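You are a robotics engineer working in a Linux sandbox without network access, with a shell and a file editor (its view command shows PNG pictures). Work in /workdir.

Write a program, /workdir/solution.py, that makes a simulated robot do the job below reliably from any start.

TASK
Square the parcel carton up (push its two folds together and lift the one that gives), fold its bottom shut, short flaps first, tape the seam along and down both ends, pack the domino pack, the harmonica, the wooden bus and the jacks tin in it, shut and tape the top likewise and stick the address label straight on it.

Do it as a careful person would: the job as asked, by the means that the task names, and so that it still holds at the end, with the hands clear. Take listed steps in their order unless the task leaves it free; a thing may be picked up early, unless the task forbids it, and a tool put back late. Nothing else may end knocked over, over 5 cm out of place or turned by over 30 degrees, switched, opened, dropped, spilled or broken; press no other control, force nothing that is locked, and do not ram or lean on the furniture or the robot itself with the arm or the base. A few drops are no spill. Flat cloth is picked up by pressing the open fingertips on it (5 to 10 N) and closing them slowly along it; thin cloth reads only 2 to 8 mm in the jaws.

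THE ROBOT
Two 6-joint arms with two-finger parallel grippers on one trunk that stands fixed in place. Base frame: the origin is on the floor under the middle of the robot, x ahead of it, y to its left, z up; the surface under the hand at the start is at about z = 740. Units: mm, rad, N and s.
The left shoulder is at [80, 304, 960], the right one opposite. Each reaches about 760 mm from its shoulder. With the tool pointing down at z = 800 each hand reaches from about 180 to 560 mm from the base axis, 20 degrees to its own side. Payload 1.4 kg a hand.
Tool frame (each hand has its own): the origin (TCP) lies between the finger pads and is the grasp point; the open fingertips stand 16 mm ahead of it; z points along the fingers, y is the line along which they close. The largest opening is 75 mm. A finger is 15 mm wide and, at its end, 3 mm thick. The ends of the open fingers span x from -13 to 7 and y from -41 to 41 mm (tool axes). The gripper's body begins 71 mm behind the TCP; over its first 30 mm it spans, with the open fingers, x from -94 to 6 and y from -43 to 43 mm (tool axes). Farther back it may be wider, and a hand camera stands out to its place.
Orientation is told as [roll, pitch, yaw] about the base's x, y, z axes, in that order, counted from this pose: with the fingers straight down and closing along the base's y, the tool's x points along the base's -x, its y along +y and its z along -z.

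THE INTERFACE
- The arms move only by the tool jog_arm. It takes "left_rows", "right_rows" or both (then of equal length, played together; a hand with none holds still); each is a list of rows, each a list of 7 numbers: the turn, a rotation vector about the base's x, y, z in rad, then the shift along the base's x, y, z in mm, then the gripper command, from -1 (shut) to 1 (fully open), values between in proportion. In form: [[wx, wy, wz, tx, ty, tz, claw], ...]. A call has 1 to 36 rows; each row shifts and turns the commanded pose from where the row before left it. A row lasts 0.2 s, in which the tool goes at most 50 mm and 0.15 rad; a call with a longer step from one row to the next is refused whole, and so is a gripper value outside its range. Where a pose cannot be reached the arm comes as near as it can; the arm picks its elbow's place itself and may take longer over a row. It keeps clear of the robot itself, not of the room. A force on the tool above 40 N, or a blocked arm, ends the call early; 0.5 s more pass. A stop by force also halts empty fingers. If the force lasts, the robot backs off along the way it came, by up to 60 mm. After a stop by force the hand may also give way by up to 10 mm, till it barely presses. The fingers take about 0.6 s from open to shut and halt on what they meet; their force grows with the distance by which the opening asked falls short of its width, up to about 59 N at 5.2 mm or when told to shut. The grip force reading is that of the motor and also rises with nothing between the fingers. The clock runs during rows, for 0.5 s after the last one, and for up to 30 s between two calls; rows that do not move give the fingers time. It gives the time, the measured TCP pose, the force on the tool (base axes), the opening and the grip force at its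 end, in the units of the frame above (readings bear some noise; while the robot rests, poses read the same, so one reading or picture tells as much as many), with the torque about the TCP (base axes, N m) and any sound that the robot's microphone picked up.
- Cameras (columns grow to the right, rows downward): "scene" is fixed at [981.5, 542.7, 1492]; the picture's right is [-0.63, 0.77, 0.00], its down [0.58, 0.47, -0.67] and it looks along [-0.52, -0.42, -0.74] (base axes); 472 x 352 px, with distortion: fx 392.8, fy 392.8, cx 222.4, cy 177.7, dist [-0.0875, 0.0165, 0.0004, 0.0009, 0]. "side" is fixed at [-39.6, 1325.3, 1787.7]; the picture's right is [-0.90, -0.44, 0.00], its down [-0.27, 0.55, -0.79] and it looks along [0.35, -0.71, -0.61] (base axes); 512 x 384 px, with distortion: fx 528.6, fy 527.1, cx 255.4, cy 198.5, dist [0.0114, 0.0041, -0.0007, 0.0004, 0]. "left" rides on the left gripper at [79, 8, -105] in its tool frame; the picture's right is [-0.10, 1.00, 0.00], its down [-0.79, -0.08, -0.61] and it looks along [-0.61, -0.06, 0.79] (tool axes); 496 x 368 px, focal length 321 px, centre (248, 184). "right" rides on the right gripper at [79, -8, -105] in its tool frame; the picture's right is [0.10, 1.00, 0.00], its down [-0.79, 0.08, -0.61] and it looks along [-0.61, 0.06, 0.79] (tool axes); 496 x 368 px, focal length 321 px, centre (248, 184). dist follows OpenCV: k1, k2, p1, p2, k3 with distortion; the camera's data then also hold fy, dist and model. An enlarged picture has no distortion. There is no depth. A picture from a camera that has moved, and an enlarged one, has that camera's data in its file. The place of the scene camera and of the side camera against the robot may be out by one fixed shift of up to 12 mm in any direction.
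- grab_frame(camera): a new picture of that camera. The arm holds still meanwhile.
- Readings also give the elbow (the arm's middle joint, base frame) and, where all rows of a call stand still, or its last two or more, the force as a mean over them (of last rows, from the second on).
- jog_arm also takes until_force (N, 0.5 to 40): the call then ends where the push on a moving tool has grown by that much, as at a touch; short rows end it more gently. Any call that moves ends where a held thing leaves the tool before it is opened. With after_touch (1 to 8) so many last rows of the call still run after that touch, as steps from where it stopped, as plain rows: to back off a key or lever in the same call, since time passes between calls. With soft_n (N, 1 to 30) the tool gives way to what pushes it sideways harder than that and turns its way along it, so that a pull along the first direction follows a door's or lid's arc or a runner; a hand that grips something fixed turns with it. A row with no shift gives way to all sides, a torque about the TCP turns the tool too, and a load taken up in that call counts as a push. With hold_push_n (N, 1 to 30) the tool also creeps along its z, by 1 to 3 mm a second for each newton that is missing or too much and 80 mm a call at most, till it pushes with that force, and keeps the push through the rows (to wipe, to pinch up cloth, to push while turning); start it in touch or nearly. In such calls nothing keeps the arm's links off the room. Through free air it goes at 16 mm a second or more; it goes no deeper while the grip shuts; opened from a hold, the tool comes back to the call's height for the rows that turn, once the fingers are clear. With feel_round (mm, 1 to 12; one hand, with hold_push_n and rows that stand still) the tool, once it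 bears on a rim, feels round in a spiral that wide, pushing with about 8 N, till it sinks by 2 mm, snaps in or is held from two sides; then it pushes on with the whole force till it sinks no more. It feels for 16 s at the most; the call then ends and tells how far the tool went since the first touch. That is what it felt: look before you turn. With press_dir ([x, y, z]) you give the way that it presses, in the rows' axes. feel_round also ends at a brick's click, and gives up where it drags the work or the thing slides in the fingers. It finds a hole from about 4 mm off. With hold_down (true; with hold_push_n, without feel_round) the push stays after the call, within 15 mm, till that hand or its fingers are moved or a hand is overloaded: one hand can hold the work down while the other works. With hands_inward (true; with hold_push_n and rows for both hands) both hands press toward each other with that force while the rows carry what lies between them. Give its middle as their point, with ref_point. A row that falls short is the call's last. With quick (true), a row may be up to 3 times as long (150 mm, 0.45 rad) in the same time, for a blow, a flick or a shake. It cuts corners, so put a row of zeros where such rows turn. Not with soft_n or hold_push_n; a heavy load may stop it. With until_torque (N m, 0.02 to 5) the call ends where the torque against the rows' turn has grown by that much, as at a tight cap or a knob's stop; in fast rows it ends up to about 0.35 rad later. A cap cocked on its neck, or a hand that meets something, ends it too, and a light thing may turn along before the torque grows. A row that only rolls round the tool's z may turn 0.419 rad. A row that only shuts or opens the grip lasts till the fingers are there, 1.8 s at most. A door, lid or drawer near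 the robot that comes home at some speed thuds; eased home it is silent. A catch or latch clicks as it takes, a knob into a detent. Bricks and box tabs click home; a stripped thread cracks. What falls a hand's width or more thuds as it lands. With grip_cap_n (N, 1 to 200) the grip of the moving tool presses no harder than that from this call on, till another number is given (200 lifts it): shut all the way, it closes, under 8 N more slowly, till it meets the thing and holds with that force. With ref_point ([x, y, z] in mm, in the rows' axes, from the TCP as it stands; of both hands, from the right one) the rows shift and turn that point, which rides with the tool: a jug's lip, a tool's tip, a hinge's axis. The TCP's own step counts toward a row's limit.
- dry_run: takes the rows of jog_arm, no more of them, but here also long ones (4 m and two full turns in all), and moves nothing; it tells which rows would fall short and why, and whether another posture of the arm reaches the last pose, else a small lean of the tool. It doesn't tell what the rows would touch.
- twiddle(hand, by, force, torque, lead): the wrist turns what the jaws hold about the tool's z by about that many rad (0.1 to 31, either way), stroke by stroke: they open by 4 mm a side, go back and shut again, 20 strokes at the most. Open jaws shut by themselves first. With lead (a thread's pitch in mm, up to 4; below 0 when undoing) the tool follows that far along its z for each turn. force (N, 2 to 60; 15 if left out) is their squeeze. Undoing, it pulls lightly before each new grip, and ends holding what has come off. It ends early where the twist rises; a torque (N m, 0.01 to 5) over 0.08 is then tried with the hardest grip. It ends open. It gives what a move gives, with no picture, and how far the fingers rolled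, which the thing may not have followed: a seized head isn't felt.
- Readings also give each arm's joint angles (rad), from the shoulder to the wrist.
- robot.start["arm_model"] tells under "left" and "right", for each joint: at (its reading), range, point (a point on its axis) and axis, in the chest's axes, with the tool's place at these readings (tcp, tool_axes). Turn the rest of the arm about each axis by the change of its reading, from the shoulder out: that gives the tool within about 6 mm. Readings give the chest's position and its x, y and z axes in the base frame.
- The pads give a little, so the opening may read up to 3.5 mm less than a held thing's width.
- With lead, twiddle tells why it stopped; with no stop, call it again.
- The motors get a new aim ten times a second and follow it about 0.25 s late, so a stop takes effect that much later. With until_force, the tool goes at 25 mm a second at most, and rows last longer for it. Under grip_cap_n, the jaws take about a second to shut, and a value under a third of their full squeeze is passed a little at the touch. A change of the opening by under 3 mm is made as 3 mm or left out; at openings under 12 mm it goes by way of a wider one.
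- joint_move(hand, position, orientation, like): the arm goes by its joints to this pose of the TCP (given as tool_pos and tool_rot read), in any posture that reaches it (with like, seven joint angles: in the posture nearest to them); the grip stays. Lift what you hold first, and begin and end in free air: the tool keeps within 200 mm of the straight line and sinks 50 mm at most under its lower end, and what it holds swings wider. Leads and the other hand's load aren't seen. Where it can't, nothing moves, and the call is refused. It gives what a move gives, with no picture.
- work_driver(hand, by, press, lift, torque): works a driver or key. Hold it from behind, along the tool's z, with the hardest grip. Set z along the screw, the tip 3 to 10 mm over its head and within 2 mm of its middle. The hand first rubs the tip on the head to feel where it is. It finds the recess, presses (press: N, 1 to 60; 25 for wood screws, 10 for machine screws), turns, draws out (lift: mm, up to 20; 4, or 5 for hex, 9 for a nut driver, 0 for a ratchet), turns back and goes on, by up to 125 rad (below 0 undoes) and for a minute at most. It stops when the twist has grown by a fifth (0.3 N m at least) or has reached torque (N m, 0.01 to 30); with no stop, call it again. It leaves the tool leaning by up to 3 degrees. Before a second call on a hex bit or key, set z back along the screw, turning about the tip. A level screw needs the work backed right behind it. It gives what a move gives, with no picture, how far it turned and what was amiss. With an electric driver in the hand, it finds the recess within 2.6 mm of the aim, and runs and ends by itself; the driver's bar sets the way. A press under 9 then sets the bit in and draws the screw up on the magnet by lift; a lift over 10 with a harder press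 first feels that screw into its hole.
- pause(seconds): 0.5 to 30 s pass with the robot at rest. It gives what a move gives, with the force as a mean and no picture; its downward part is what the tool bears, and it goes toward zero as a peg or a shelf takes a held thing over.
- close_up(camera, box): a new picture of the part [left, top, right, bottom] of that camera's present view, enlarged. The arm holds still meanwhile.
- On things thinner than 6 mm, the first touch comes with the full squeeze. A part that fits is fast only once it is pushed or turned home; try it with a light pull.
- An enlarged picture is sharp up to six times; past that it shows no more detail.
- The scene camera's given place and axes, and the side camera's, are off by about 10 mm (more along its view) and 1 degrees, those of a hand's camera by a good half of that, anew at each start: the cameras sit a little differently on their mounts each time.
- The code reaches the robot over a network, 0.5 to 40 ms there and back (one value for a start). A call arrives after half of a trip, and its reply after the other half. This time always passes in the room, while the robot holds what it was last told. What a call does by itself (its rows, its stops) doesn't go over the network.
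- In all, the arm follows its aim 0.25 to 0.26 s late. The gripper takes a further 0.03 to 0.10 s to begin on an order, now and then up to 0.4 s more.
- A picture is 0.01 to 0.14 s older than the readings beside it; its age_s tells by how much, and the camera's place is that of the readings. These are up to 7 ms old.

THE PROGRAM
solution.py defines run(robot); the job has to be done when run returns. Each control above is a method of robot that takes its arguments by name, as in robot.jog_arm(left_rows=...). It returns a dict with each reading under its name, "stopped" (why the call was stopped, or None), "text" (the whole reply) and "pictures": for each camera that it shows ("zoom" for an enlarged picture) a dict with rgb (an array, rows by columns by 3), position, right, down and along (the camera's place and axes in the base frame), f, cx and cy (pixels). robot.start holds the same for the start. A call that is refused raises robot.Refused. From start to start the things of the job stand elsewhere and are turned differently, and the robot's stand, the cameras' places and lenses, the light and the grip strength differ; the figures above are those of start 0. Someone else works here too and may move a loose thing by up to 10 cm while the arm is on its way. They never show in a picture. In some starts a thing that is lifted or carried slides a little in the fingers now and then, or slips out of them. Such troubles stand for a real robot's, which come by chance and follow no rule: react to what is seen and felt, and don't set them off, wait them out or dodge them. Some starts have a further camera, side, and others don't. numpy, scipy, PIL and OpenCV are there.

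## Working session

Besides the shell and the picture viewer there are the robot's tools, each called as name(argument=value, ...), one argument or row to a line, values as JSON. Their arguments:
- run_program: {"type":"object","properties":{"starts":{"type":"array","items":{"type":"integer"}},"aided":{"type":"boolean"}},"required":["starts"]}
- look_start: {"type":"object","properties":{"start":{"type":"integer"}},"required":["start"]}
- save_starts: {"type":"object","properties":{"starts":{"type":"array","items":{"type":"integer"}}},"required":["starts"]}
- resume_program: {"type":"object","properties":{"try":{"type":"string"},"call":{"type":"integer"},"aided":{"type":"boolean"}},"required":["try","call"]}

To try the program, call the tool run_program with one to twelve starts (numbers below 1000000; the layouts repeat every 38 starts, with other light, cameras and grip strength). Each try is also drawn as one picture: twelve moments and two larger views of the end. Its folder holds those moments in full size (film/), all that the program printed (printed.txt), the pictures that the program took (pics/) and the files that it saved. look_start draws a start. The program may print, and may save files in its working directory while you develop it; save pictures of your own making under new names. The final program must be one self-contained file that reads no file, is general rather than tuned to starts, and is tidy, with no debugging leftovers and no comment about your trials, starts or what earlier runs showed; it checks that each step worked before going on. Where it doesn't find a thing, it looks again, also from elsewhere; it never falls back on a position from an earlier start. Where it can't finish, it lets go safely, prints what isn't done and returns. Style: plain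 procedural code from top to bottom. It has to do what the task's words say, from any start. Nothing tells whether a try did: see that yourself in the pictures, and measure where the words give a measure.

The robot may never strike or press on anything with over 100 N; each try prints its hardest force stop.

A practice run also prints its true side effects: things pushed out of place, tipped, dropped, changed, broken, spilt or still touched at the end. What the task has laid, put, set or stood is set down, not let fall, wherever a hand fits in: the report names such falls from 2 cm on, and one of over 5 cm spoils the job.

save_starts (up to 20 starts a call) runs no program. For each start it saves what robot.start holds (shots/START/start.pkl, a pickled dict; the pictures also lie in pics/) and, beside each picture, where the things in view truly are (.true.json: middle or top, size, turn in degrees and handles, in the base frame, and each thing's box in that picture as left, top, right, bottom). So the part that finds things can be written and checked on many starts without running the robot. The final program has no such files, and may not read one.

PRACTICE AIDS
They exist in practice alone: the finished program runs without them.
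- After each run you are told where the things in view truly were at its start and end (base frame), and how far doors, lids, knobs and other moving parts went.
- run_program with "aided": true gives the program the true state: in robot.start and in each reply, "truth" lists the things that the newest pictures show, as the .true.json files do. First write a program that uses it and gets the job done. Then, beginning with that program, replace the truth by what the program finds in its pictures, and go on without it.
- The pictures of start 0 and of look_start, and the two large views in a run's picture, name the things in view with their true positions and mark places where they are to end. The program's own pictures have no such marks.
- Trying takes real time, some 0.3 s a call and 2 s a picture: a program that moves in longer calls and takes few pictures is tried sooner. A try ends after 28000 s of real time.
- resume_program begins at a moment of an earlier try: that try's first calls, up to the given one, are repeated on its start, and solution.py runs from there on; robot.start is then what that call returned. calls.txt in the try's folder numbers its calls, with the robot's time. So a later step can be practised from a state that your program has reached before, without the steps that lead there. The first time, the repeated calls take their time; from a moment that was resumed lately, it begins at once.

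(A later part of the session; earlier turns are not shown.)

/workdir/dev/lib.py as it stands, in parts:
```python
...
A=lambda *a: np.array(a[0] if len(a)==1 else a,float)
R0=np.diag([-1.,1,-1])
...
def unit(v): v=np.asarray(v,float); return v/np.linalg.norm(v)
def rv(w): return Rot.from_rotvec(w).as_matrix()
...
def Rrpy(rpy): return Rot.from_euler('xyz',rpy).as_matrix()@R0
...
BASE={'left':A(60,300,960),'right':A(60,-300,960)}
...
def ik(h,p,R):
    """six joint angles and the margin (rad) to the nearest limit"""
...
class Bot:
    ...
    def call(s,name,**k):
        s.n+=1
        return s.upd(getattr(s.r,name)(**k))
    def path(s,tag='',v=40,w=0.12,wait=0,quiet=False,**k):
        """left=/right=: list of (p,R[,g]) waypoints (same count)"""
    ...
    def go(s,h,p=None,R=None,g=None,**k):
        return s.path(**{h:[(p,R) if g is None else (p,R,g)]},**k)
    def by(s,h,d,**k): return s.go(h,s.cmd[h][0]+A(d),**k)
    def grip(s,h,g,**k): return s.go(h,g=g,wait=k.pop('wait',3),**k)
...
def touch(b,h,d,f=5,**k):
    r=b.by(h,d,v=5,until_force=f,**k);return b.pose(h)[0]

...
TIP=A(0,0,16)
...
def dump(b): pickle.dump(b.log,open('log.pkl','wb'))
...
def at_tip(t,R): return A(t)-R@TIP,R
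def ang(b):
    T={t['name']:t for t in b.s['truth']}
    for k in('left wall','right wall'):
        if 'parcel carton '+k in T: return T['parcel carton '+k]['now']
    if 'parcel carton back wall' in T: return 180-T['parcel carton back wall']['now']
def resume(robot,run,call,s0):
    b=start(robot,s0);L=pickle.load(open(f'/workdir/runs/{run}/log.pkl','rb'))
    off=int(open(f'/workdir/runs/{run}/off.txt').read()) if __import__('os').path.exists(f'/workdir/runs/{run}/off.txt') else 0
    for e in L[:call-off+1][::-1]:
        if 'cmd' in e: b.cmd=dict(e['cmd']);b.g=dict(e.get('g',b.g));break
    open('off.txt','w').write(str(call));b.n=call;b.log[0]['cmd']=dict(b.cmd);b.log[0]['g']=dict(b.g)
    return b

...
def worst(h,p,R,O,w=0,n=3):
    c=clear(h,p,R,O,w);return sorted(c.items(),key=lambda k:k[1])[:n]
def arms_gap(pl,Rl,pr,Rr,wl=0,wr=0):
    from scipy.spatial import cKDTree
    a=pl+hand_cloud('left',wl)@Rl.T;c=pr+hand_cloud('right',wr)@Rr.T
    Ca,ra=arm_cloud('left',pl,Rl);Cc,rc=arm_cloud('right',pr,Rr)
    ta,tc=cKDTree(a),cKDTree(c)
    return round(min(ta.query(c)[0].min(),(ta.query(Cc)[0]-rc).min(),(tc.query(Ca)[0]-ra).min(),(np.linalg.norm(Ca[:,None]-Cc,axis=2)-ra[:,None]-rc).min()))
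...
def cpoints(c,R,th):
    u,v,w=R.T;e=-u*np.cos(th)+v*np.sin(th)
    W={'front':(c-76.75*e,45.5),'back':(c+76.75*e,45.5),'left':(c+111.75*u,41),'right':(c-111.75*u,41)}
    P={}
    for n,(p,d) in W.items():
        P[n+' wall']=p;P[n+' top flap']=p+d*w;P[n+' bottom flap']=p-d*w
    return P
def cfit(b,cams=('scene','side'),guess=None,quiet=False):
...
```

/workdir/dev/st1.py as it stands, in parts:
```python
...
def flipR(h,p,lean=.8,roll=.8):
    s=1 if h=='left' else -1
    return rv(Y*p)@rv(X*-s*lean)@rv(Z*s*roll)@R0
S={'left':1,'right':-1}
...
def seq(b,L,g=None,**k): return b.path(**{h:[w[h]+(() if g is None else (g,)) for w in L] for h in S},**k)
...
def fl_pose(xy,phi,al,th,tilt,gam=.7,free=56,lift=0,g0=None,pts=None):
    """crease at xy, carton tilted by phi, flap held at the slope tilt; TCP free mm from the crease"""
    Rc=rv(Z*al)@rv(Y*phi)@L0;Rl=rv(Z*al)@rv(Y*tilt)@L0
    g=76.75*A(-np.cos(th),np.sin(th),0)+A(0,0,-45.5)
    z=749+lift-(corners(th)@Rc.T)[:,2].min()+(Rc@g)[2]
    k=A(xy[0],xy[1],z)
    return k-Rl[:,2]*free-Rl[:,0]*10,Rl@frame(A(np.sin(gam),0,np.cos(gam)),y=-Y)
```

```bash
cd /workdir
cat >> dev/st1.py <<'E'
def panels(c,R,th,ang={},end='bottom'):
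    """obstacle boxes of the carton; ang: fold angles (deg) of the flaps at `end`"""
    u,v,w=R.T;e=-u*np.cos(th)+v*np.sin(th);n=u*np.sin(th)+v*np.cos(th);O={};H={}
    for nm,p,o,d,L in(('front',c-76.75*e,-v,45.5,220),('back',c+76.75*e,v,45.5,220),('left',c+111.75*u,n,41,150),('right',c-111.75*u,-n,41,150)):
        t=np.cross(w,o);O['w'+nm[0]]=(p,np.c_[o,t,w],A(1.75,L/2,d))
        for s,tag in((-1,'bottom'),(1,'top')):
            a=np.radians(ang.get(nm,0) if tag==end else 0);f=s*w*np.cos(a)-o*np.sin(a);m=o*np.cos(a)+s*w*np.sin(a)
            O[tag[0]+nm[0]]=(p+s*w*d+f*38,np.c_[m,t,f],A(1.75,L/2-3,38))
            if tag==end: H[nm]=(p+s*w*d,o,s*w)
    return O,H
def arc(H,a,r=52,gap=4,along=0):
    k,o,up=H;a=np.radians(a)
    return k+(up*np.cos(a)-o*np.sin(a))*r+(o*np.cos(a)+up*np.sin(a))*gap+np.cross(up,o)*along
def toolR(az,tilt,roll=0):
    """fingers tilted from the vertical toward azimuth az; roll about them"""
    return rv(Z*az)@Rrpy([0,-tilt,0])@rv(Z*roll)
E
cat > /tmp/g.py <<'E'
import sys;sys.path.insert(0,'/workdir/dev')
from st1 import *
for c,az in((A(446,-49,870),.07),(A(420,-60,870),.1)):
  R=rv(Z*az)@np.c_[X,-Y,-Z];th=np.radians(85)
  for h,nm in(('right','left'),('left','right')):
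    for a in(0,45,90,120):
        O,H=panels(c,R,th,{nm:a});O.pop('b'+nm[0]);res=[]
        for taz in np.arange(-1.2,1.3,.3):
            for tilt in(0,.2,.4,.6,.8):
                for roll in(-.6,0,.6):
                    p,Rt=at_tip(arc(H[nm],a),toolR(taz,tilt,roll));m=ik(h,p,Rt)[1]
                    if m>.08: res.append((min(worst(h,p,Rt,O)[0][1],20)+min(m,.3)*30-abs(roll)-tilt,round(taz,1),tilt,roll,round(m,2),worst(h,p,Rt,O)[0]))
        res.sort(reverse=True);print(h,a,[[float(x) for x in r[1:5]]+[r[5]] for r in res[:3]])
E
python /tmp/g.py
```

```text
right 0 [[1.2, 0.8, 0.0, 0.43, ('bb', 26)], [0.9, 0.8, 0.0, 0.7, ('bb', 23)], [0.0, 0.8, 0.0, 0.66, ('bf', 37)]]
right 45 [[1.2, 0.6, 0.0, 0.41, ('bb', 29)], [0.3, 0.6, 0.0, 0.65, ('bb', 22)], [0.0, 0.6, 0.0, 0.54, ('br', 24)]]
right 90 [[1.2, 0.4, 0.0, 0.31, ('bb', 23)], [0.3, 0.4, 0.0, 0.45, ('bb', 24)], [0.9, 0.6, -0.6, 0.94, ('bf', 22)]]
right 120 [[0.3, 0.4, 0.0, 0.52, ('bf', 19)], [0.0, 0.4, 0.0, 0.45, ('br', 17)], [0.3, 0.6, 0.0, 0.94, ('br', 10)]]
left 0 [[-0.3, 0.4, 0.0, 0.42, ('wr', 50)], [-0.6, 0.4, 0.0, 0.5, ('wr', 50)], [-0.9, 0.4, 0.0, 0.53, ('bf', 46)]]
left 45 [[-0.3, 0.4, 0.0, 0.43, ('bf', 42)], [-0.6, 0.4, 0.0, 0.5, ('bf', 40)], [-0.9, 0.4, 0.0, 0.52, ('bf', 41)]]
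left 90 [[0.0, 0.4, 0.0, 0.42, ('bb', 28)], [-0.3, 0.4, 0.0, 0.55, ('bf', 23)], [-0.6, 0.4, 0.0, 0.62, ('bf', 20)]]
left 120 [[0.0, 0.4, 0.0, 0.53, ('bb', 24)], [-0.6, 0.2, -0.6, 0.39, ('bf', 21)], [0.0, 0.2, 0.0, 0.25, ('bb', 20)]]
right 0 [[0.9, 0.6, 0.0, 0.47, ('bb', 24)], [0.3, 0.6, 0.0, 0.55, ('bb', 29)], [0.0, 0.6, 0.0, 0.43, ('bf', 46)]]
right 45 [[0.9, 0.4, 0.0, 0.34, ('bb', 31)], [0.6, 0.4, 0.0, 0.39, ('bb', 30)], [0.3, 0.4, 0.0, 0.38, ('bb', 43)]]
right 90 [[1.2, 0.4, 0.0, 0.48, ('bb', 23)], [0.3, 0.4, 0.0, 0.6, ('br', 23)], [0.9, 0.6, -0.6, 0.99, ('bf', 22)]]
right 120 [[0.3, 0.4, 0.0, 0.69, ('bf', 20)], [0.6, 0.2, 0.6, 0.3, ('bb', 19)], [0.0, 0.2, 0.0, 0.21, ('bf', 23)]]
left 0 [[-0.3, 0.4, 0.0, 0.4, ('wr', 50)], [-0.6, 0.4, 0.0, 0.49, ('wr', 50)], [-0.9, 0.4, 0.0, 0.53, ('bf', 46)]]
left 45 [[-0.3, 0.4, 0.0, 0.42, ('bf', 42)], [-0.6, 0.4, 0.0, 0.51, ('bf', 40)], [-0.9, 0.4, 0.0, 0.54, ('bf', 41)]]
left 90 [[0.0, 0.4, 0.0, 0.41, ('bb', 29)], [-0.3, 0.4, 0.0, 0.55, ('bf', 23)], [-0.6, 0.4, 0.0, 0.63, ('bf', 20)]]
left 120 [[0.0, 0.4, 0.0, 0.52, ('bb', 23)], [-0.6, 0.2, -0.6, 0.42, ('bf', 20)], [0.0, 0.6, 0.0, 0.74, ('wr', 18)]]
```

```bash
cd /workdir; cat > solution.py <<'E'
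import sys;sys.path.insert(0,'/workdir/dev')
from st1 import *
def run(robot):
    b=resume(robot,'042_start30',45,30)
    c,R,th=cfit(b);O,H=panels(c,R,th)
    far=lambda a,gap=2,r=52:at_tip(arc(H['left'],a,r,gap),toolR(.5,np.interp(a,[0,45,90],[.62,.45,.33])))
    near=lambda a,gap=5,r=52:at_tip(arc(H['right'],a,r,gap),toolR(-.45,np.interp(a,[0,45,90],[.8,.7,.6])))
    up=lambda w,d=60:(w[0]+Z*d,w[1])
    b.by('right',[0,-40,40],quiet=True)
    b.path(left=[up(near(0,25),70)+(-1,),near(0,25)],right=[up(far(0,25),60)+(-1,),far(0,25)]);cfit(b)
    for a in(25,50):
        b.path(left=[near(a-12),near(a)],right=[far(a-12),far(a)],v=12);cfit(b)
    for a in(70,90,115):
        b.path(left=[near(a-10),near(a)],right=[far(45),far(45)],v=12,quiet=a<110);cfit(b)
    b.call('pause',seconds=5)
    b.path(left=[near(a) for a in(100,80,60,40)],v=15,quiet=True);cfit(b)
    for a in(70,90,115):
        b.path(right=[far(a-10),far(a)],v=12,quiet=a<110);cfit(b)
    b.call('pause',seconds=5)
    b.path(right=[far(a) for a in(100,80,60,40)],v=15,quiet=True)
    b.path(left=[up(near(40),90)],right=[up(far(40),80)],quiet=True);cfit(b)
    dump(b)
E
tail -3 runs/042_start30/calls.txt
```

```text
43 60.1 s jog_arm
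44 60.1 s grab_frame
45 60.2 s grab_frame
```

resume_program(
  try="042_start30",
  call=45,
  aided=true,
)

```text
start 30: the program ran to its end; ended at 64 s after 4 calls; force stops 0; side effects: none; picture: runs/043_start30/film.png
truly, at the start (base frame, mm): parcel carton middle [455.0, 105.0, 751.0], turned -90.0 degrees; domino pack middle [321.0, 433.0, 763.0], turned -67.0 degrees; parcel carton inside top [415.0, 105.0, 827.0], turned -90.0 degrees; harmonica middle [335.0, 315.0, 759.0], turned -93.0 degrees; wooden bus middle [419.0, -409.0, 764.0], turned 57.0 degrees; jacks tin middle [406.0, 328.0, 763.0], turned -79.0 degrees; address label middle [523.0, 340.0, 824.0], turned -90.0 degrees; parcel carton back bottom flap middle [371.0, -45.0, 760.0], turned to 0.0 degrees (shut 90.0, open 0.0); parcel carton right bottom flap middle [375.0, -80.0, 753.0], turned to -0.0 degrees (shut 90.0, open 0.0); parcel carton front bottom flap middle [371.0, 105.0, 751.0], turned to 0.0 degrees (shut 90.0, open 0.0); parcel carton back wall middle [455.0, -45.0, 760.0], turned to 178.0 degrees (shut 90.0, open 0.0); parcel carton left bottom flap middle [375.0, 140.0, 757.0], turned to 0.0 degrees (shut 90.0, open 0.0); parcel carton right wall middle [455.0, -80.0, 753.0], turned to 2.0 degrees (shut 90.0, open 0.0); packing board middle [455.0, 30.0, 744.0], turned -90.0 degrees; parcel carton left wall middle [455.0, 140.0, 757.0], turned to 2.0 degrees (shut 90.0, open 0.0); parcel carton back top flap middle [539.0, -45.0, 760.0], turned to 0.0 degrees (shut 90.0, open 0.0)
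truly, at the end (base frame, mm): parcel carton middle [465.0, 26.0, 870.0], turned -176.0 degrees; domino pack middle [321.0, 433.0, 763.0], turned -68.0 degrees; parcel carton inside top [470.0, -51.0, 910.0], turned -176.0 degrees; harmonica middle [335.0, 315.0, 759.0], turned -93.0 degrees; wooden bus middle [419.0, -409.0, 764.0], turned 57.0 degrees; jacks tin middle [406.0, 328.0, 763.0], turned -79.0 degrees; address label middle [523.0, 340.0, 824.0], turned -90.0 degrees; parcel carton right bottom flap middle [333.0, -56.0, 950.0], turned to -0.7 degrees (shut 90.0, open 0.0); parcel carton left bottom flap middle [557.0, -42.0, 950.0], turned to 0.2 degrees (shut 90.0, open 0.0); parcel carton front bottom flap middle [465.0, 26.0, 954.0], turned to -0.0 degrees (shut 90.0, open 0.0); parcel carton back bottom flap middle [426.0, -124.0, 954.0], turned to -1.3 degrees (shut 90.0, open 0.0); parcel carton right wall middle [334.0, -56.0, 870.0], turned to 71.0 degrees (shut 90.0, open 0.0); parcel carton left wall middle [557.0, -42.0, 870.0], turned to 71.0 degrees (shut 90.0, open 0.0); parcel carton back wall middle [426.0, -123.0, 870.0], turned to 109.0 degrees (shut 90.0, open 0.0); parcel carton right top flap middle [335.0, -56.0, 791.0], turned to 1.3 degrees (shut 90.0, open 0.0); parcel carton left top flap middle [557.0, -42.0, 791.0], turned to -0.7 degrees (shut 90.0, open 0.0)
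truly, parts that move: parcel carton back bottom flap turns from 90 (shut) to 0 (open) degrees: 0 at the start, -17.1 to 5.8 on the way, -1.3 at the end; parcel carton right bottom flap turns from 90 (shut) to 0 (open) degrees: -0 at the start, -0.7 to 1.5 on the way, -0.7 at the end; parcel carton front bottom flap turns from 90 (shut) to 0 (open) degrees: 0 at the start, 0 to 0 on the way, -0 at the end; parcel carton back wall turns from 90 (shut) to 0 (open) degrees: 178 at the start, 102.9 to 178 on the way, 109 at the end; parcel carton left bottom flap turns from 90 (shut) to 0 (open) degrees: 0 at the start, 0 to 0.2 on the way, 0.2 at the end; parcel carton right wall turns from 90 (shut) to 0 (open) degrees: 2 at the start, 2 to 77.1 on the way, 71 at the end; parcel carton left wall turns from 90 (shut) to 0 (open) degrees: 2 at the start, 2 to 77.1 on the way, 71 at the end; parcel carton back top flap turns from 90 (shut) to 0 (open) degrees: 0 at the start, -1.3 to 0.1 on the way, -0.1 at the end
  CARTON [445.6 -48.7 870.4] u [100.   7.   0.] w [   0.   -0. -100.] th 71.0 e1 Kb=-1 Kt=-0 fb=-0 lb=0 rb=-1 rt=1
   UNREACH right [ 572.9  -52.2 1036.5] [0.44, 0.98, 0.24, 1.3, 1.54, -0.05] -0.41
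[49] t=64.0  SHORT     l [ 297.9  -43.8 1045.4] err [-1.6  0.8 71. ] [-0.1  0.6 -0.1] F [-1.9  2.6 -1.6] w 0.0 40.2
    r [ 552.2  -67.  1030.6] err [-20.7 -14.8  54.1] [-0.8  0.6 -2.9] F [-0.1  0.4 -0.4] w 0.0 40.5
    ! right hand out of reach, approached as far as the arm can: row 10 (row 10: the arm can't take that pose from this posture; short b
arm can: row 10 (row 10: the arm can't take that pose from this posture; short by 21.0 mm and 0.035 rad)
```

```bash
cd /workdir; cat >> dev/st1.py <<'E'
def reach(h,t,az,tilt,roll=0,m=.12):
    while tilt<1.5 and ik(h,*at_tip(t,toolR(az,tilt,roll)))[1]<m: tilt+=.04
    return at_tip(t,toolR(az,tilt,roll))
E
python - <<'E'
s=open('solution.py').read()
s=s.replace("far=lambda a,gap=2,r=52:at_tip(arc(H['left'],a,r,gap),toolR(.5,np.interp(a,[0,45,90],[.62,.45,.33])))","far=lambda a,gap=2,r=52:reach('right',arc(H['left'],a,r,gap),.5,np.interp(a,[0,45,90],[.62,.45,.33]))")
s=s.replace("right=[up(far(0,25),60)+(-1,),far(0,25)])","right=[far(0,25,105)+(-1,),far(0,25)])")
s=s.replace("right=[up(far(40),80)]","right=[reach('right',arc(H['left'],40)+Z*70,.5,.5)]")
open('solution.py','w').write(s)
E
```

```text
(no output)
```

resume_program(
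  try="042_start30",
  call=45,
  aided=true,
)

```text
start 30: the program ran to its end; ended at 80 s after 32 calls; force stops 0; side effects: parcel left bottom is still touched; parcel right bottom is still touched; picture: runs/044_start30/film.png
truly, at the start (base frame, mm): parcel carton middle [455.0, 105.0, 751.0], turned -90.0 degrees; domino pack middle [321.0, 433.0, 763.0], turned -67.0 degrees; parcel carton inside top [415.0, 105.0, 827.0], turned -90.0 degrees; harmonica middle [335.0, 315.0, 759.0], turned -93.0 degrees; wooden bus middle [419.0, -409.0, 764.0], turned 57.0 degrees; jacks tin middle [406.0, 328.0, 763.0], turned -79.0 degrees; address label middle [523.0, 340.0, 824.0], turned -90.0 degrees; parcel carton back bottom flap middle [371.0, -45.0, 760.0], turned to 0.0 degrees (shut 90.0, open 0.0); parcel carton right bottom flap middle [375.0, -80.0, 753.0], turned to -0.0 degrees (shut 90.0, open 0.0); parcel carton front bottom flap middle [371.0, 105.0, 751.0], turned to 0.0 degrees (shut 90.0, open 0.0); parcel carton back wall middle [455.0, -45.0, 760.0], turned to 178.0 degrees (shut 90.0, open 0.0); parcel carton left bottom flap middle [375.0, 140.0, 757.0], turned to 0.0 degrees (shut 90.0, open 0.0); parcel carton right wall middle [455.0, -80.0, 753.0], turned to 2.0 degrees (shut 90.0, open 0.0); packing board middle [455.0, 30.0, 744.0], turned -90.0 degrees; parcel carton left wall middle [455.0, 140.0, 757.0], turned to 2.0 degrees (shut 90.0, open 0.0); parcel carton back top flap middle [539.0, -45.0, 760.0], turned to 0.0 degrees (shut 90.0, open 0.0)
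truly, at the end (base frame, mm): parcel carton middle [463.0, 3.0, 868.0], turned -135.0 degrees; domino pack middle [321.0, 433.0, 763.0], turned -68.0 degrees; parcel carton inside top [512.0, -45.0, 921.0], turned -135.0 degrees; harmonica middle [335.0, 315.0, 759.0], turned -93.0 degrees; wooden bus middle [419.0, -409.0, 764.0], turned 57.0 degrees; jacks tin middle [406.0, 328.0, 763.0], turned -79.0 degrees; address label middle [523.0, 340.0, 824.0], turned -90.0 degrees; parcel carton left bottom flap middle [499.0, 22.0, 952.0], turned to 2.7 degrees (shut 90.0, open 0.0); parcel carton front bottom flap middle [452.0, 14.0, 951.0], turned to -1.6 degrees (shut 90.0, open 0.0); parcel carton back bottom flap middle [390.0, -124.0, 960.0], turned to -1.3 degrees (shut 90.0, open 0.0); parcel carton right bottom flap middle [344.0, -133.0, 952.0], turned to 2.0 degrees (shut 90.0, open 0.0); parcel carton left wall middle [511.0, 11.0, 873.0], turned to 19.1 degrees (shut 90.0, open 0.0); parcel carton back wall middle [400.0, -134.0, 878.0], turned to 160.9 degrees (shut 90.0, open 0.0); parcel carton right wall middle [352.0, -143.0, 873.0], turned to 19.1 degrees (shut 90.0, open 0.0); parcel carton left top flap middle [522.0, 1.0, 795.0], turned to -1.0 degrees (shut 90.0, open 0.0); parcel carton front top flap middle [475.0, -9.0, 786.0], turned to 2.1 degrees (shut 90.0, open 0.0)
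truly, parts that move: parcel carton back bottom flap turns from 90 (shut) to 0 (open) degrees: 0 at the start, -1.3 to 0 on the way, -1.3 at the end; parcel carton right bottom flap turns from 90 (shut) to 0 (open) degrees: -0 at the start, -0.7 to 2 on the way, 2 at the end; parcel carton front bottom flap turns from 90 (shut) to 0 (open) degrees: 0 at the start, -6.1 to 0 on the way, -1.6 at the end; parcel carton back wall turns from 90 (shut) to 0 (open) degrees: 178 at the start, 109 to 178 on the way, 160.9 at the end; parcel carton left bottom flap turns from 90 (shut) to 0 (open) degrees: 0 at the start, 0 to 6.2 on the way, 2.7 at the end; parcel carton right wall turns from 90 (shut) to 0 (open) degrees: 2 at the start, 2 to 71 on the way, 19.1 at the end; parcel carton left wall turns from 90 (shut) to 0 (open) degrees: 2 at the start, 2 to 71 on the way, 19.1 at the end; parcel carton back top flap turns from 90 (shut) to 0 (open) degrees: 0 at the start, -0.1 to 2 on the way, 2 at the end
 976.8] err [-0.9 -0.7  2.4] [-0.4  0.4 -0. ] F [-0.9 -0.5  0.8] w 0.0 40.2
    r [574.6 -52.2 977.1] err [1.7 0.  0.6] [-0.  -0.3 -0.2] F [-3.4 -1.2 -0.4] w 0.0 40.5
  CARTON [445.5 -48.8 870.3] u [100.   7.   0.] w [   0.   -0. -100.] th 71.0 e1 Kb=-1 fb=-0 lb=0 lt=-1 rb=-1 rt=1
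[52] t=65.6      l [339.  -58.2 974. ] err [-2.1 -2.2  1.7] [-0.8  0.1 -0.2] F [-2.9  1.   0.8] w 0.0 39.6
    r [540.6 -38.6 977. ] err [10.1  1.2  3.7] [ 0.4 -2.9  0.1] F [-2.2 -1.7  0.3] w 0.0 40.7
  CARTON [435.3 -85.  870.3] u [86. 51.  0.] w [   0.   -0. -100.] th 51.6 e2 Kb=-1 fb=-1 lb=5 lt=-1 rb=1 rt=1
[55] t=66.8      l [359.1 -73.5 969.9] err [ -1.1 -12.2   9. ] [-3.3 -0.3 -1. ] F [-5.8  0.5  5.1] w 0.0 40.2
    r [534.  -29.7 973.3] err [20.2  4.7 12.4] [ 1.5 -6.  -0.3] F [ 5.9  0.3 10.1] w 0.0 40.9
  CARTON [437.  -87.  870.3] u [79. 61.  0.] w [   0.   -0. -100.] th 35.8 e2 Kb=-1 fb=-3 lb=6 lt=-1 rb=1 rt=1
  CARTON [444.  -91.  870.3] u [74. 67.  0.] w [   0.    0. -100.] th 25.7 e2 Kb=-1 fb=-4 lb=6 lt=-1 rb=1 rt=1
  CARTON [448.7 -93.7 870.1] u [74. 67.  0.] w [   0.   -0. -100.] th 22.3 e3 Kb=-1 fb=-4 lb=5 lt=-1 rb=1 rt=-1
[64] t=69.9      l [395.4 -93.6 948. ] err [ 22.  -28.4  40.9] [-7.2 -8.  -1.1] F [-13.7   2.4  25.4] w 0.0 40.5
    r [542.3 -33.3 972.2] err [25.5  2.   8.2] [ 0.1 -6.6  2.3] F [ 7.  -3.6 -4. ] w 0.0 41.4
    ! the left forearm leant on something, up to 9 N
  CARTON [455.3 -96.6 870.1] u [73. 68.  0.] w [   2.   -2. -100.] th 15.9 e3 Kb=-1 Kt=2 fb=-6 lb=4 rb=1 rt=-1
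  CARTON [444.4 -75.  874.3] u [72. 69. -0.] w [  9. -10. -99.] th 25.0 e3 Kb=-1 fb=-2 ft=0 lb=3 lt=-1 rb=0
  CARTON [433.1 -66.9 873.3] u [71. 70. -0.] w [ 12. -12. -99.] th 20.4 e3 Kb=-1 fb=-2 ft=2 lb=3 lt=-1 rb=2
[74] t=79.2  SHORT     r [508.8 -30.4 945.2] err [ 7.   0.  16.9] [ 0.4 -1.9 -0.1] F [4.5 1.9 2.7] w 0.0 41.1
    ! right hand out of reach, approached as far as the arm can: row 1 (row 1: the arm would meet the other arm; short by 8.0 mm and 0.0
arm can: row 1 (row 1: the arm would meet the other arm; short by 8.0 mm and 0.017 rad)
  CARTON [431.3 -65.8 873.1] u [71. 70. -1.] w [ 12. -13. -98.] th 19.0 e3 Kb=-1 fb=-2 ft=2 lb=3 lt=-1 rb=2
[77] t=80.0  SHORT     r [508.8 -30.3 945.2] err [ 2.6  0.9 38.8] [ 1.4 -3.7 -0. ] F [-0.9 -1.1 -1.3] w 0.0 41.0
    ! right hand out of reach, approached as far as the arm can: row 1 (row 1: the arm would meet the other arm; short by 7.0 mm and 0.0
arm can: row 1 (row 1: the arm would meet the other arm; short by 7.0 mm and 0.017 rad)
```

```bash
cd /workdir
cat > /tmp/g.py <<'E'
import sys;sys.path.insert(0,'/workdir/dev')
from st1 import *
for roll,E in((np.pi/2,A(6,0,16)),(-np.pi/2,A(-5,0,16))):
 for zc in(911,840):
  for cx in(400,440,480):
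   for p in(0,-.3,-.6):
    o=[]
    for a,lean in((0,.95),(45,.8),(90,.55),(115,.45)):
        W={}
        for h,s in S.items():
            R=flipR(h,p,lean,roll);t=arc((A(cx,s*111.75,zc),s*Y,Z),a,52,2);W[h]=(t-R@E,R)
        o.append('%5.2f g%d'%(ik('left',*W['left'])[1],arms_gap(*W['left'],*W['right'],50,50)))
    print(round(roll,1),zc,cx,p,o)
E
python /tmp/g.py
```

```text
1.6 911 400 0 [' 0.44 g228', ' 0.25 g153', ' 0.15 g89', ' 0.14 g62']
1.6 911 400 -0.3 [' 0.44 g227', ' 0.25 g153', ' 0.14 g89', ' 0.13 g62']
1.6 911 400 -0.6 [' 0.45 g228', ' 0.28 g153', ' 0.17 g89', ' 0.15 g62']
1.6 911 440 0 [' 0.45 g228', ' 0.27 g153', ' 0.18 g89', ' 0.17 g62']
1.6 911 440 -0.3 [' 0.45 g227', ' 0.28 g153', ' 0.18 g89', ' 0.16 g62']
1.6 911 440 -0.6 [' 0.45 g228', ' 0.30 g153', ' 0.21 g89', ' 0.19 g62']
1.6 911 480 0 [' 0.45 g228', ' 0.29 g153', ' 0.21 g89', ' 0.20 g62']
1.6 911 480 -0.3 [' 0.45 g227', ' 0.30 g153', ' 0.21 g89', ' 0.20 g62']
1.6 911 480 -0.6 [' 0.46 g228', ' 0.32 g153', ' 0.23 g89', ' 0.22 g62']
1.6 840 400 0 [' 0.44 g228', ' 0.25 g153', ' 0.15 g89', ' 0.14 g62']
1.6 840 400 -0.3 [' 0.44 g227', ' 0.25 g153', ' 0.14 g89', ' 0.13 g62']
1.6 840 400 -0.6 [' 0.45 g228', ' 0.28 g153', ' 0.17 g89', ' 0.15 g62']
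1.6 840 440 0 [' 0.45 g228', ' 0.27 g153', ' 0.18 g89', ' 0.17 g62']
1.6 840 440 -0.3 [' 0.45 g227', ' 0.28 g153', ' 0.18 g89', ' 0.16 g62']
1.6 840 440 -0.6 [' 0.45 g228', ' 0.30 g153', ' 0.21 g89', ' 0.19 g62']
1.6 840 480 0 [' 0.45 g228', ' 0.29 g153', ' 0.21 g89', ' 0.20 g62']
1.6 840 480 -0.3 [' 0.45 g227', ' 0.30 g153', ' 0.21 g89', ' 0.20 g62']
1.6 840 480 -0.6 [' 0.46 g228', ' 0.32 g153', ' 0.23 g89', ' 0.22 g62']
-1.6 911 400 0 [' 0.61 g228', ' 0.70 g135', ' 0.67 g47', ' 0.67 g33']
-1.6 911 400 -0.3 [' 0.67 g228', ' 0.91 g135', ' 1.05 g47', ' 1.06 g33']
-1.6 911 400 -0.6 [' 0.72 g228', ' 0.74 g135', ' 0.78 g47', ' 0.78 g33']
-1.6 911 440 0 [' 0.55 g228', ' 0.61 g135', ' 0.58 g47', ' 0.58 g33']
-1.6 911 440 -0.3 [' 0.66 g228', ' 0.89 g135', ' 0.99 g47', ' 1.01 g33']
-1.6 911 440 -0.6 [' 0.71 g228', ' 0.86 g135', ' 0.92 g47', ' 0.91 g33']
-1.6 911 480 0 [' 0.45 g228', ' 0.50 g135', ' 0.46 g47', ' 0.45 g33']
-1.6 911 480 -0.3 [' 0.65 g228', ' 0.87 g135', ' 0.94 g47', ' 0.94 g33']
-1.6 911 480 -0.6 [' 0.70 g228', ' 0.83 g135', ' 0.91 g47', ' 0.93 g33']
-1.6 840 400 0 [' 0.61 g228', ' 0.79 g135', ' 0.93 g47', ' 0.92 g33']
-1.6 840 400 -0.3 [' 0.67 g228', ' 0.84 g135', ' 0.92 g47', ' 0.94 g33']
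-1.6 840 400 -0.6 [' 0.54 g228', ' 0.57 g135', ' 0.64 g47', ' 0.66 g33']
-1.6 840 440 0 [' 0.60 g228', ' 0.78 g135', ' 0.83 g47', ' 0.82 g33']
-1.6 840 440 -0.3 [' 0.66 g228', ' 0.89 g135', ' 0.99 g47', ' 1.01 g33']
-1.6 840 440 -0.6 [' 0.71 g228', ' 0.72 g135', ' 0.79 g47', ' 0.80 g33']
-1.6 840 480 0 [' 0.60 g228', ' 0.76 g135', ' 0.71 g47', ' 0.70 g33']
-1.6 840 480 -0.3 [' 0.65 g228', ' 0.87 g135', ' 0.95 g47', ' 0.97 g33']
-1.6 840 480 -0.6 [' 0.70 g228', ' 0.83 g135', ' 0.91 g47', ' 0.93 g33']
```

```bash
cd /workdir; cat >> dev/st1.py <<'E'
def flip1(b,to=(440,10)):
    c,R,th=cfit(b);u,v,w=R.T;al=np.arctan2(w[1],w[0])
    k=cpoints(c,R,th)['back bottom flap']
    p1,R1=fl_pose(k,0,al,th,.6,free=52)
    p0=p1.copy();p0[2]=k[2]+6;p0=p0-w*6
    b.path(right=[(p0-w*45-u*40+Z*60,R1,.5),(p0-w*35-u*20,R1),(p0,R1)],quiet=True)
    b.path(right=[(p0+Z*5,R1,0),(p0+Z*15,R1,-.5),(p0+Z*35,R1,-1),(p0+Z*60,R1),(p0+Z*90-w*10,R1)],wait=1,quiet=True);cfit(b)
    kk=A(to[0]+77,to[1]-15)
    W=[fl_pose(k[:2]*(1-f)+kk*f-[50*np.sin(f*np.pi),0],ph,al*(1-f),th,ph+.1*(1-f),free=58,lift=18) for f,ph in((.15,.7),(.3,.9),(.5,1.1),(.75,1.35),(1,1.57))]
    b.path(right=W,v=25,w=.1,quiet=True);cfit(b)
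    touch(b,'right',[0,0,-45],5);cfit(b)
    b.grip('right',0,quiet=True);p,R=b.cmd['right'];b.go('right',p-R[:,2]*70,quiet=True)
FE=A(-5,0,16)
def fold_pose(h,H,a,r=52,gap=0,along=0,p=-.2):
    k,o,up=H;s=S[h];az=np.arctan2(s*o[1],s*o[0])-np.pi/2
    R=rv(Z*az)@flipR(h,p,np.interp(a,[0,45,90],[1.0,.85,.68]),-np.pi/2)
    return arc(H,a,r,gap+1.75,along)-R@FE,R
def fold_short(b,top=115):
    c,R,th=cfit(b);O,H=panels(c,R,np.pi/2);H={h:max((H['left'],H['right']),key=lambda k:S[h]*k[1][1]) for h in S}
    P=lambda a,**k:{h:fold_pose(h,H[h],a,**k) for h in S}
    seq(b,[P(0,gap=60,r=110),P(0,gap=25)],g=.3,quiet=True)
    for a in(15,40,65,90,top):
        seq(b,[P(a-12),P(a)],v=10,quiet=a not in(40,top));cfit(b)
    b.call('pause',seconds=6)
    seq(b,[P(a) for a in(100,80,60,40)],v=12,quiet=True)
    seq(b,[P(0,gap=40,r=100)],quiet=True);cfit(b)
E
cat > solution.py <<'E'
import sys;sys.path.insert(0,'/workdir/dev')
from st1 import *
def run(robot):
    b=resume(robot,'032_start30',14,30)
    b.go('left',[300,330,980],R0,quiet=True)
    flip1(b);print(b.n)
    fold_short(b)
    dump(b)
E
```

```text
(no output)
```

resume_program(
  try="032_start30",
  call=14,
  aided=true,
)

```text
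start 30: the program ran to its end; ended at 52 s after 15 calls; force stops 0; side effects: none; picture: runs/045_start30/film.png
truly, at the start (base frame, mm): parcel carton middle [455.0, 105.0, 751.0], turned -90.0 degrees; domino pack middle [321.0, 433.0, 763.0], turned -67.0 degrees; parcel carton inside top [415.0, 105.0, 827.0], turned -90.0 degrees; harmonica middle [335.0, 315.0, 759.0], turned -93.0 degrees; wooden bus middle [419.0, -409.0, 764.0], turned 57.0 degrees; jacks tin middle [406.0, 328.0, 763.0], turned -79.0 degrees; address label middle [523.0, 340.0, 824.0], turned -90.0 degrees; parcel carton back bottom flap middle [371.0, -45.0, 760.0], turned to 0.0 degrees (shut 90.0, open 0.0); parcel carton right bottom flap middle [375.0, -80.0, 753.0], turned to -0.0 degrees (shut 90.0, open 0.0); parcel carton front bottom flap middle [371.0, 105.0, 751.0], turned to 0.0 degrees (shut 90.0, open 0.0); parcel carton back wall middle [455.0, -45.0, 760.0], turned to 178.0 degrees (shut 90.0, open 0.0); parcel carton left bottom flap middle [375.0, 140.0, 757.0], turned to 0.0 degrees (shut 90.0, open 0.0); parcel carton right wall middle [455.0, -80.0, 753.0], turned to 2.0 degrees (shut 90.0, open 0.0); packing board middle [455.0, 30.0, 744.0], turned -90.0 degrees; parcel carton left wall middle [455.0, 140.0, 757.0], turned to 2.0 degrees (shut 90.0, open 0.0); parcel carton back top flap middle [539.0, -45.0, 760.0], turned to 0.0 degrees (shut 90.0, open 0.0)
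truly, at the end (base frame, mm): parcel carton middle [450.0, 50.0, 870.0], turned -92.0 degrees; domino pack middle [321.0, 433.0, 763.0], turned -68.0 degrees; parcel carton inside top [527.0, 46.0, 910.0], turned -92.0 degrees; harmonica middle [335.0, 315.0, 759.0], turned -93.0 degrees; wooden bus middle [419.0, -409.0, 764.0], turned 57.0 degrees; jacks tin middle [406.0, 328.0, 763.0], turned -79.0 degrees; address label middle [523.0, 340.0, 824.0], turned -90.0 degrees; parcel carton right bottom flap middle [517.0, -88.0, 950.0], turned to 1.4 degrees (shut 90.0, open 0.0); parcel carton back bottom flap middle [599.0, -4.0, 954.0], turned to -6.8 degrees (shut 90.0, open 0.0); parcel carton front bottom flap middle [450.0, 50.0, 954.0], turned to -0.0 degrees (shut 90.0, open 0.0); parcel carton right wall middle [517.0, -89.0, 870.0], turned to 71.7 degrees (shut 90.0, open 0.0); parcel carton back wall middle [595.0, -4.0, 870.0], turned to 108.3 degrees (shut 90.0, open 0.0); parcel carton left bottom flap middle [528.0, 134.0, 950.0], turned to 0.2 degrees (shut 90.0, open 0.0); parcel carton left wall middle [528.0, 135.0, 870.0], turned to 71.7 degrees (shut 90.0, open 0.0); parcel carton right top flap middle [517.0, -89.0, 791.0], turned to -0.0 degrees (shut 90.0, open 0.0); parcel carton back top flap middle [594.0, -4.0, 787.0], turned to 0.9 degrees (shut 90.0, open 0.0)
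truly, parts that move: parcel carton back bottom flap turns from 90 (shut) to 0 (open) degrees: 0 at the start, -10.1 to 0 on the way, -6.8 at the end; parcel carton right bottom flap turns from 90 (shut) to 0 (open) degrees: -0 at the start, -0 to 1.5 on the way, 1.4 at the end; parcel carton front bottom flap turns from 90 (shut) to 0 (open) degrees: 0 at the start, 0 to 0 on the way, -0 at the end; parcel carton back wall turns from 90 (shut) to 0 (open) degrees: 178 at the start, 102.9 to 178 on the way, 108.3 at the end; parcel carton left bottom flap turns from 90 (shut) to 0 (open) degrees: 0 at the start, 0 to 0.2 on the way, 0.2 at the end; parcel carton right wall turns from 90 (shut) to 0 (open) degrees: 2 at the start, 2 to 77.1 on the way, 71.7 at the end; parcel carton left wall turns from 90 (shut) to 0 (open) degrees: 2 at the start, 2 to 77.1 on the way, 71.7 at the end; parcel carton back top flap turns from 90 (shut) to 0 (open) degrees: 0 at the start, 0 to 0.9 on the way, 0.9 at the end
  CARTON [463.7  89.2 825.8] u [  5. 100.   0.] w [100.  -5.   0.] th 77.1 e1 Kb=-0 Kt=0 lb=0 rb=2 rt=-0
  CARTON [415.5  89.9 872.4] u [11. 99. -1.] w [ 90. -11. -42.] th 73.5 e1 Kb=-9 Kt=0 fb=-0 lb=0 rb=1 rt=-0
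   UNREACH right [517.  -15.  992.1] [0.43, 1.06, 0.24, 1.5, 0.95, -1.03] -0.33
[22] t=48.0  SHORT     r [505.3 -16.  984.6] err [-11.7  -1.   -7.5] [-1.1  0.8 -0.4] F [ 1.8  1.1 -1.6] w 2.6 54.1
    ! right hand out of reach, approached as far as the arm can: row 13 (row 13: joint 4 at its end (1 is at the shoulder); short by 7.0
arm can: row 13 (row 13: joint 4 at its end (1 is at the shoulder); short by 7.0 mm and 0.017 rad)
  CARTON [468.3  25.6 893.7] u [  3. 100.  -2.] w [ 29.  -3. -96.] th 69.3 e1 Kb=-10 Kt=0 fb=-0 lb=0 rb=1 rt=-0
[25] t=49.4  STOP    r [528.9  -6.  999.5] err [11.9  9.  52.4] [ 2.9 -7.4  0.1] F [ 0.1 -1.7  3.3] w 2.6 54.5
  CARTON [473.8  25.6 880.3] u [  3. 100.   0.] w [ 19.  -0. -98.] th 72.3 e1 Kb=-2 Kt=0 fb=-0 lb=0 rb=1 rt=-0
   UNREACH right [ 522.2  -53.8 1050.2] [0.36, 0.94, 0.24, 1.54, 0.92, -1.12] -0.3
[29] t=51.9  SHORT     r [ 512.5  -48.  1026.7] err [ -9.7   5.8 -23.5] [-1.4  3.6 -0.4] F [1.7 1.3 0.5] w 37.7 0.1
    ! right hand out of reach, approached as far as the arm can: row 2 (row 2: joint 4 at its end (1 is at the shoulder); short by 17.0 
arm can: row 2 (row 2: joint 4 at its end (1 is at the shoulder); short by 17.0 mm and 0.0 rad)
```

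```bash
cd /workdir; cat >> dev/st1.py <<'E'
def ease(h,p,R,m=.1,at=TIP):
    """the same fingertip place, with the fingers pitched outward as far as the reach needs"""
    t=p+R@at;d=unit((t-BASE[h])*[1,1,0]);n=np.cross(d,Z)
    for a in np.arange(0,1.2,.03):
        Ra=rv(n*a)@R
        if ik(h,t-Ra@at,Ra)[1]>=m: return t-Ra@at,Ra
    return p,R
def roll_path(c,al,th,gam,off):
    """hand poses that stand the carton up about its near edge, ending with its middle at c"""
    d=A(np.cos(al),np.sin(al));n=A(-d[1],d[0]);E=A(c)-77*d-n*(77*np.cos(th)+off)
    return [fl_pose(E+d*(155*np.sin(ph)-167*np.cos(ph)),ph,al,th,min(ph+.15,1.57),gam,free=60,lift=l) for ph,l in((.75,15),(.95,12),(1.15,2),(1.3,-1),(1.45,-3),(1.57,-5))]
E
cat > /tmp/g.py <<'E'
import sys;sys.path.insert(0,'/workdir/dev')
from st1 import *
for gam in(.7,.85):
 for off in(0,25):
  for al in(0,-.25,-.5):
    print(gam,off,al,[round(float(min(ik('right',*w)[1] for w in roll_path(c,al,1.35,gam,off))),2) for c in((400,-20),(400,20),(420,-20),(420,20),(440,-20),(440,20))])
E
python /tmp/g.py
```

```text
0.7 0 0 [0.41, 0.43, 0.33, 0.22, 0.09, -0.27]
0.7 0 -0.25 [0.67, 0.69, 0.62, 0.63, 0.56, 0.5]
0.7 0 -0.5 [0.84, 0.86, 0.81, 0.82, 0.78, 0.78]
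0.7 25 0 [0.39, 0.42, 0.32, 0.32, 0.19, -0.0]
0.7 25 -0.25 [0.66, 0.69, 0.61, 0.64, 0.57, 0.59]
0.7 25 -0.5 [0.84, 0.87, 0.82, 0.84, 0.79, 0.8]
0.85 0 0 [0.57, 0.62, 0.5, 0.48, 0.37, 0.26]
0.85 0 -0.25 [0.79, 0.9, 0.81, 0.87, 0.78, 0.74]
0.85 0 -0.5 [0.96, 0.93, 1.0, 0.98, 1.01, 1.02]
0.85 25 0 [0.52, 0.59, 0.46, 0.52, 0.37, 0.33]
0.85 25 -0.25 [0.73, 0.83, 0.75, 0.85, 0.76, 0.81]
0.85 25 -0.5 [0.91, 0.92, 0.92, 0.96, 0.94, 1.01]
```

```bash
cd /workdir; python - <<'E'
s=open('dev/st1.py').read()
a=s.index("    kk=A(to[0]+77");b=s.index("FE=A(-5,0,16)")
s=s[:a]+"""    b.path(right=roll_path(to,-.25,th,.7,0),v=25,w=.1,wait=1);cfit(b)
    b.grip('right',.2,quiet=True);p,R=b.cmd['right'];b.go('right',*ease('right',p-R[:,2]*55,R),quiet=True);cfit(b)
"""+s[b:]
s=s.replace("def flip1(b,to=(440,10))","def flip1(b,to=(420,0))")
s=s.replace("    seq(b,[P(0,gap=60,r=110),P(0,gap=25)],g=.3,quiet=True)","    E=lambda W:{h:ease(h,*W[h]) for h in W}\n    seq(b,[E(P(0,gap=60,r=105)),P(0,gap=25)],g=.3,quiet=True)")
s=s.replace("seq(b,[P(0,gap=40,r=100)],quiet=True)","seq(b,[E(P(0,gap=40,r=100))],quiet=True)")
open('dev/st1.py','w').write(s)
E
```

```text
(no output)
```

resume_program(
  try="032_start30",
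  call=14,
  aided=true,
)

```text
start 30: the program ran to its end; ended at 76 s after 37 calls; force stops 0; side effects: none; picture: runs/046_start30/film.png
truly, at the start (base frame, mm): parcel carton middle [455.0, 105.0, 751.0], turned -90.0 degrees; domino pack middle [321.0, 433.0, 763.0], turned -67.0 degrees; parcel carton inside top [415.0, 105.0, 827.0], turned -90.0 degrees; harmonica middle [335.0, 315.0, 759.0], turned -93.0 degrees; wooden bus middle [419.0, -409.0, 764.0], turned 57.0 degrees; jacks tin middle [406.0, 328.0, 763.0], turned -79.0 degrees; address label middle [523.0, 340.0, 824.0], turned -90.0 degrees; parcel carton back bottom flap middle [371.0, -45.0, 760.0], turned to 0.0 degrees (shut 90.0, open 0.0); parcel carton right bottom flap middle [375.0, -80.0, 753.0], turned to -0.0 degrees (shut 90.0, open 0.0); parcel carton front bottom flap middle [371.0, 105.0, 751.0], turned to 0.0 degrees (shut 90.0, open 0.0); parcel carton back wall middle [455.0, -45.0, 760.0], turned to 178.0 degrees (shut 90.0, open 0.0); parcel carton left bottom flap middle [375.0, 140.0, 757.0], turned to 0.0 degrees (shut 90.0, open 0.0); parcel carton right wall middle [455.0, -80.0, 753.0], turned to 2.0 degrees (shut 90.0, open 0.0); packing board middle [455.0, 30.0, 744.0], turned -90.0 degrees; parcel carton left wall middle [455.0, 140.0, 757.0], turned to 2.0 degrees (shut 90.0, open 0.0); parcel carton back top flap middle [539.0, -45.0, 760.0], turned to 0.0 degrees (shut 90.0, open 0.0)
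truly, at the end (base frame, mm): parcel carton middle [398.0, -72.0, 870.0], turned -18.0 degrees; domino pack middle [321.0, 433.0, 763.0], turned -68.0 degrees; parcel carton inside top [422.0, 1.0, 910.0], turned -18.0 degrees; harmonica middle [335.0, 315.0, 759.0], turned -93.0 degrees; wooden bus middle [419.0, -409.0, 764.0], turned 57.0 degrees; jacks tin middle [406.0, 328.0, 763.0], turned -79.0 degrees; address label middle [523.0, 340.0, 824.0], turned -90.0 degrees; parcel carton front bottom flap middle [398.0, -71.0, 954.0], turned to 1.5 degrees (shut 90.0, open 0.0); parcel carton back bottom flap middle [524.0, 18.0, 954.0], turned to -3.6 degrees (shut 90.0, open 0.0); parcel carton left bottom flap middle [355.0, 8.0, 950.0], turned to 0.3 degrees (shut 90.0, open 0.0); parcel carton back wall middle [523.0, 15.0, 870.0], turned to 127.9 degrees (shut 90.0, open 0.0); parcel carton left wall middle [355.0, 8.0, 870.0], turned to 52.1 degrees (shut 90.0, open 0.0); parcel carton right bottom flap middle [566.0, -65.0, 950.0], turned to -0.6 degrees (shut 90.0, open 0.0); parcel carton front top flap middle [398.0, -72.0, 787.0], turned to 0.1 degrees (shut 90.0, open 0.0); parcel carton right wall middle [566.0, -64.0, 870.0], turned to 52.1 degrees (shut 90.0, open 0.0); parcel carton back top flap middle [523.0, 15.0, 787.0], turned to 0.2 degrees (shut 90.0, open 0.0)
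truly, parts that move: parcel carton back bottom flap turns from 90 (shut) to 0 (open) degrees: 0 at the start, -8.1 to 2.7 on the way, -3.6 at the end; parcel carton right bottom flap turns from 90 (shut) to 0 (open) degrees: -0 at the start, -0.6 to 4 on the way, -0.6 at the end; parcel carton front bottom flap turns from 90 (shut) to 0 (open) degrees: 0 at the start, -0.4 to 1.6 on the way, 1.5 at the end; parcel carton back wall turns from 90 (shut) to 0 (open) degrees: 178 at the start, 100.8 to 178 on the way, 127.9 at the end; parcel carton left bottom flap turns from 90 (shut) to 0 (open) degrees: 0 at the start, 0 to 2.8 on the way, 0.3 at the end; parcel carton right wall turns from 90 (shut) to 0 (open) degrees: 2 at the start, 2 to 79.2 on the way, 52.1 at the end; parcel carton left wall turns from 90 (shut) to 0 (open) degrees: 2 at the start, 2 to 79.2 on the way, 52.1 at the end; parcel carton back top flap turns from 90 (shut) to 0 (open) degrees: 0 at the start, 0 to 1 on the way, 0.2 at the end
  CARTON [463.7  89.2 825.8] u [  5. 100.   0.] w [100.  -5.   0.] th 77.1 e1 Kb=-0 Kt=0 lb=0 rb=2 rt=-0
  CARTON [417.9  89.2 870.5] u [12. 99. -1.] w [ 90. -11. -43.] th 73.6 e1 Kb=-8 Kt=0 fb=-0 lb=0 rb=1 rt=0
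[22] t=48.6      r [491.6 -42.8 979.7] err [2.9 2.8 8.6] [ 1.6 -1.4 -0.3] F [-2.8 -2.7  5.4] w 2.6 54.1
  CARTON [424.8  -2.  871.3] u [28. 96. -1.] w [  -0.   -1. -100.] th 79.2 e1 Kb=3 Kt=1 fb=-0 lb=0 rb=1 rt=0
  CARTON [422.9  -1.5 870.4] u [27. 96.  0.] w [   0.    0. -100.] th 78.7 e1 Kb=-4 Kt=1 fb=-0 lb=0 rb=1 rt=0
28
  CARTON [422.9  -1.5 870.4] u [27. 96.  0.] w [   0.    0. -100.] th 78.7 e1 Kb=-4 Kt=1 fb=-0 lb=0 rb=1 rt=0
  CARTON [440.6  -8.  870.3] u [-13.  99.   0.] w [   0.    0. -100.] th 65.2 e1 Kb=-4 fb=-0 lb=3 lt=0 rb=4 rt=0
[35] t=61.3      l [449.7  93.2 958.1] err [ 2.6  2.8 -0.7] [ 0.1  0.2 -0.1] F [ 0.2  0.8 -0.3] w 48.5 0.2
    r [396.9 -93.1 957.8] err [ 1.  -0.4 -0.9] [-0.1 -0.8 -0.2] F [-2.  -1.9 -0.2] w 48.5 0.4
  CARTON [446.   -9.8 870.3] u [-44.  90.  -0.] w [  -0.   -0. -100.] th 47.9 e2 Kb=-4 fb=-0 lb=2 lt=0 rb=1 rt=0
  CARTON [431.4  -4.3 870.4] u [-63.  77.  -0.] w [   0.   -0. -100.] th 36.3 e2 Kb=-4 fb=-0 ft=-0 lb=2 lt=0 rb=-0
  CARTON [429.   -6.4 870.4] u [-72.  70.  -0.] w [   0.   -0. -100.] th 28.9 e3 Kb=-4 fb=-0 ft=-0 lb=2 lt=0 rb=-1
[44] t=65.6      l [445.6  72.3 904.2] err [ 3.6 -1.7  4.1] [-1.  -0.2  0.1] F [0.5 0.3 3. ] w 48.5 0.5
    r [402.6 -75.5 901.5] err [2.5 0.4 1.5] [ 0.2 -1.  -0.3] F [-0.3  0.   2. ] w 48.5 0.0
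  CARTON [436.2 -13.6 870.4] u [-83.  56.  -0.] w [   0.   -0. -100.] th 33.6 e2 Kb=-3 fb=2 ft=0 lb=0 lt=0 rb=-1
  CARTON [460.5 -28.4 870.4] u [-95.  31.   0.] w [  -0.    0. -100.] th 52.1 e2 Kb=-4 Kt=0 fb=2 ft=0 lb=0 rb=-1
```

```bash
cd /workdir
cat >> dev/st1.py <<'E'
def ends(c,azu,th,z,p=-.45,inn=0):
    """both hands on the short flaps of a standing tube"""
    u=A(np.cos(azu),np.sin(azu),0);R=rv(Z*(azu+th-np.pi))@Rrpy([0,p,0])
    return {h:(A(c[0],c[1],z)+s*u*(111.75-inn),R) for h,s in S.items()}
E
cat > solution.py <<'E'
import sys;sys.path.insert(0,'/workdir/dev')
from st1 import *
def run(robot):
    b=resume(robot,'046_start30',28,30)
    c,R,th=cfit(b);az=np.arctan2(R[1,0],R[0,0]);E=lambda W:{h:ease(h,*W[h]) for h in W}
    seq(b,[E(ends(c,az,th,1025,-.55)),ends(c,az,th,972,-.55)],g=.2);cfit(b)
    seq(b,[ends(c,az,th,972,-.55)],g=-1,wait=5);cfit(b)
    r=np.radians
    for top in(135,150):
        seq(b,[ends(c,az-r(t-80)*.3,r(t),974,-.55) for t in np.linspace(90,top,4)],v=15,w=.08,quiet=True);b.call('pause',seconds=8);cfit(b)
        seq(b,[ends(c,az-r(t-80)*.3,r(t),974,-.55) for t in np.linspace(top,88,4)],v=15,w=.08,quiet=True);cfit(b)
        seq(b,[ends(c,az,r(88),974,-.55)],g=.2,wait=5,quiet=True);cfit(b);b.call('pause',seconds=5);cfit(b)
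        if top<150: seq(b,[ends(c,az,r(88),972,-.55)],g=-1,wait=5,quiet=True)
    seq(b,[E(ends(c,az,r(88),1025,-.55))],quiet=True);print(b.n)
    fold_short(b)
    dump(b)
E
```

```text
(no output)
```

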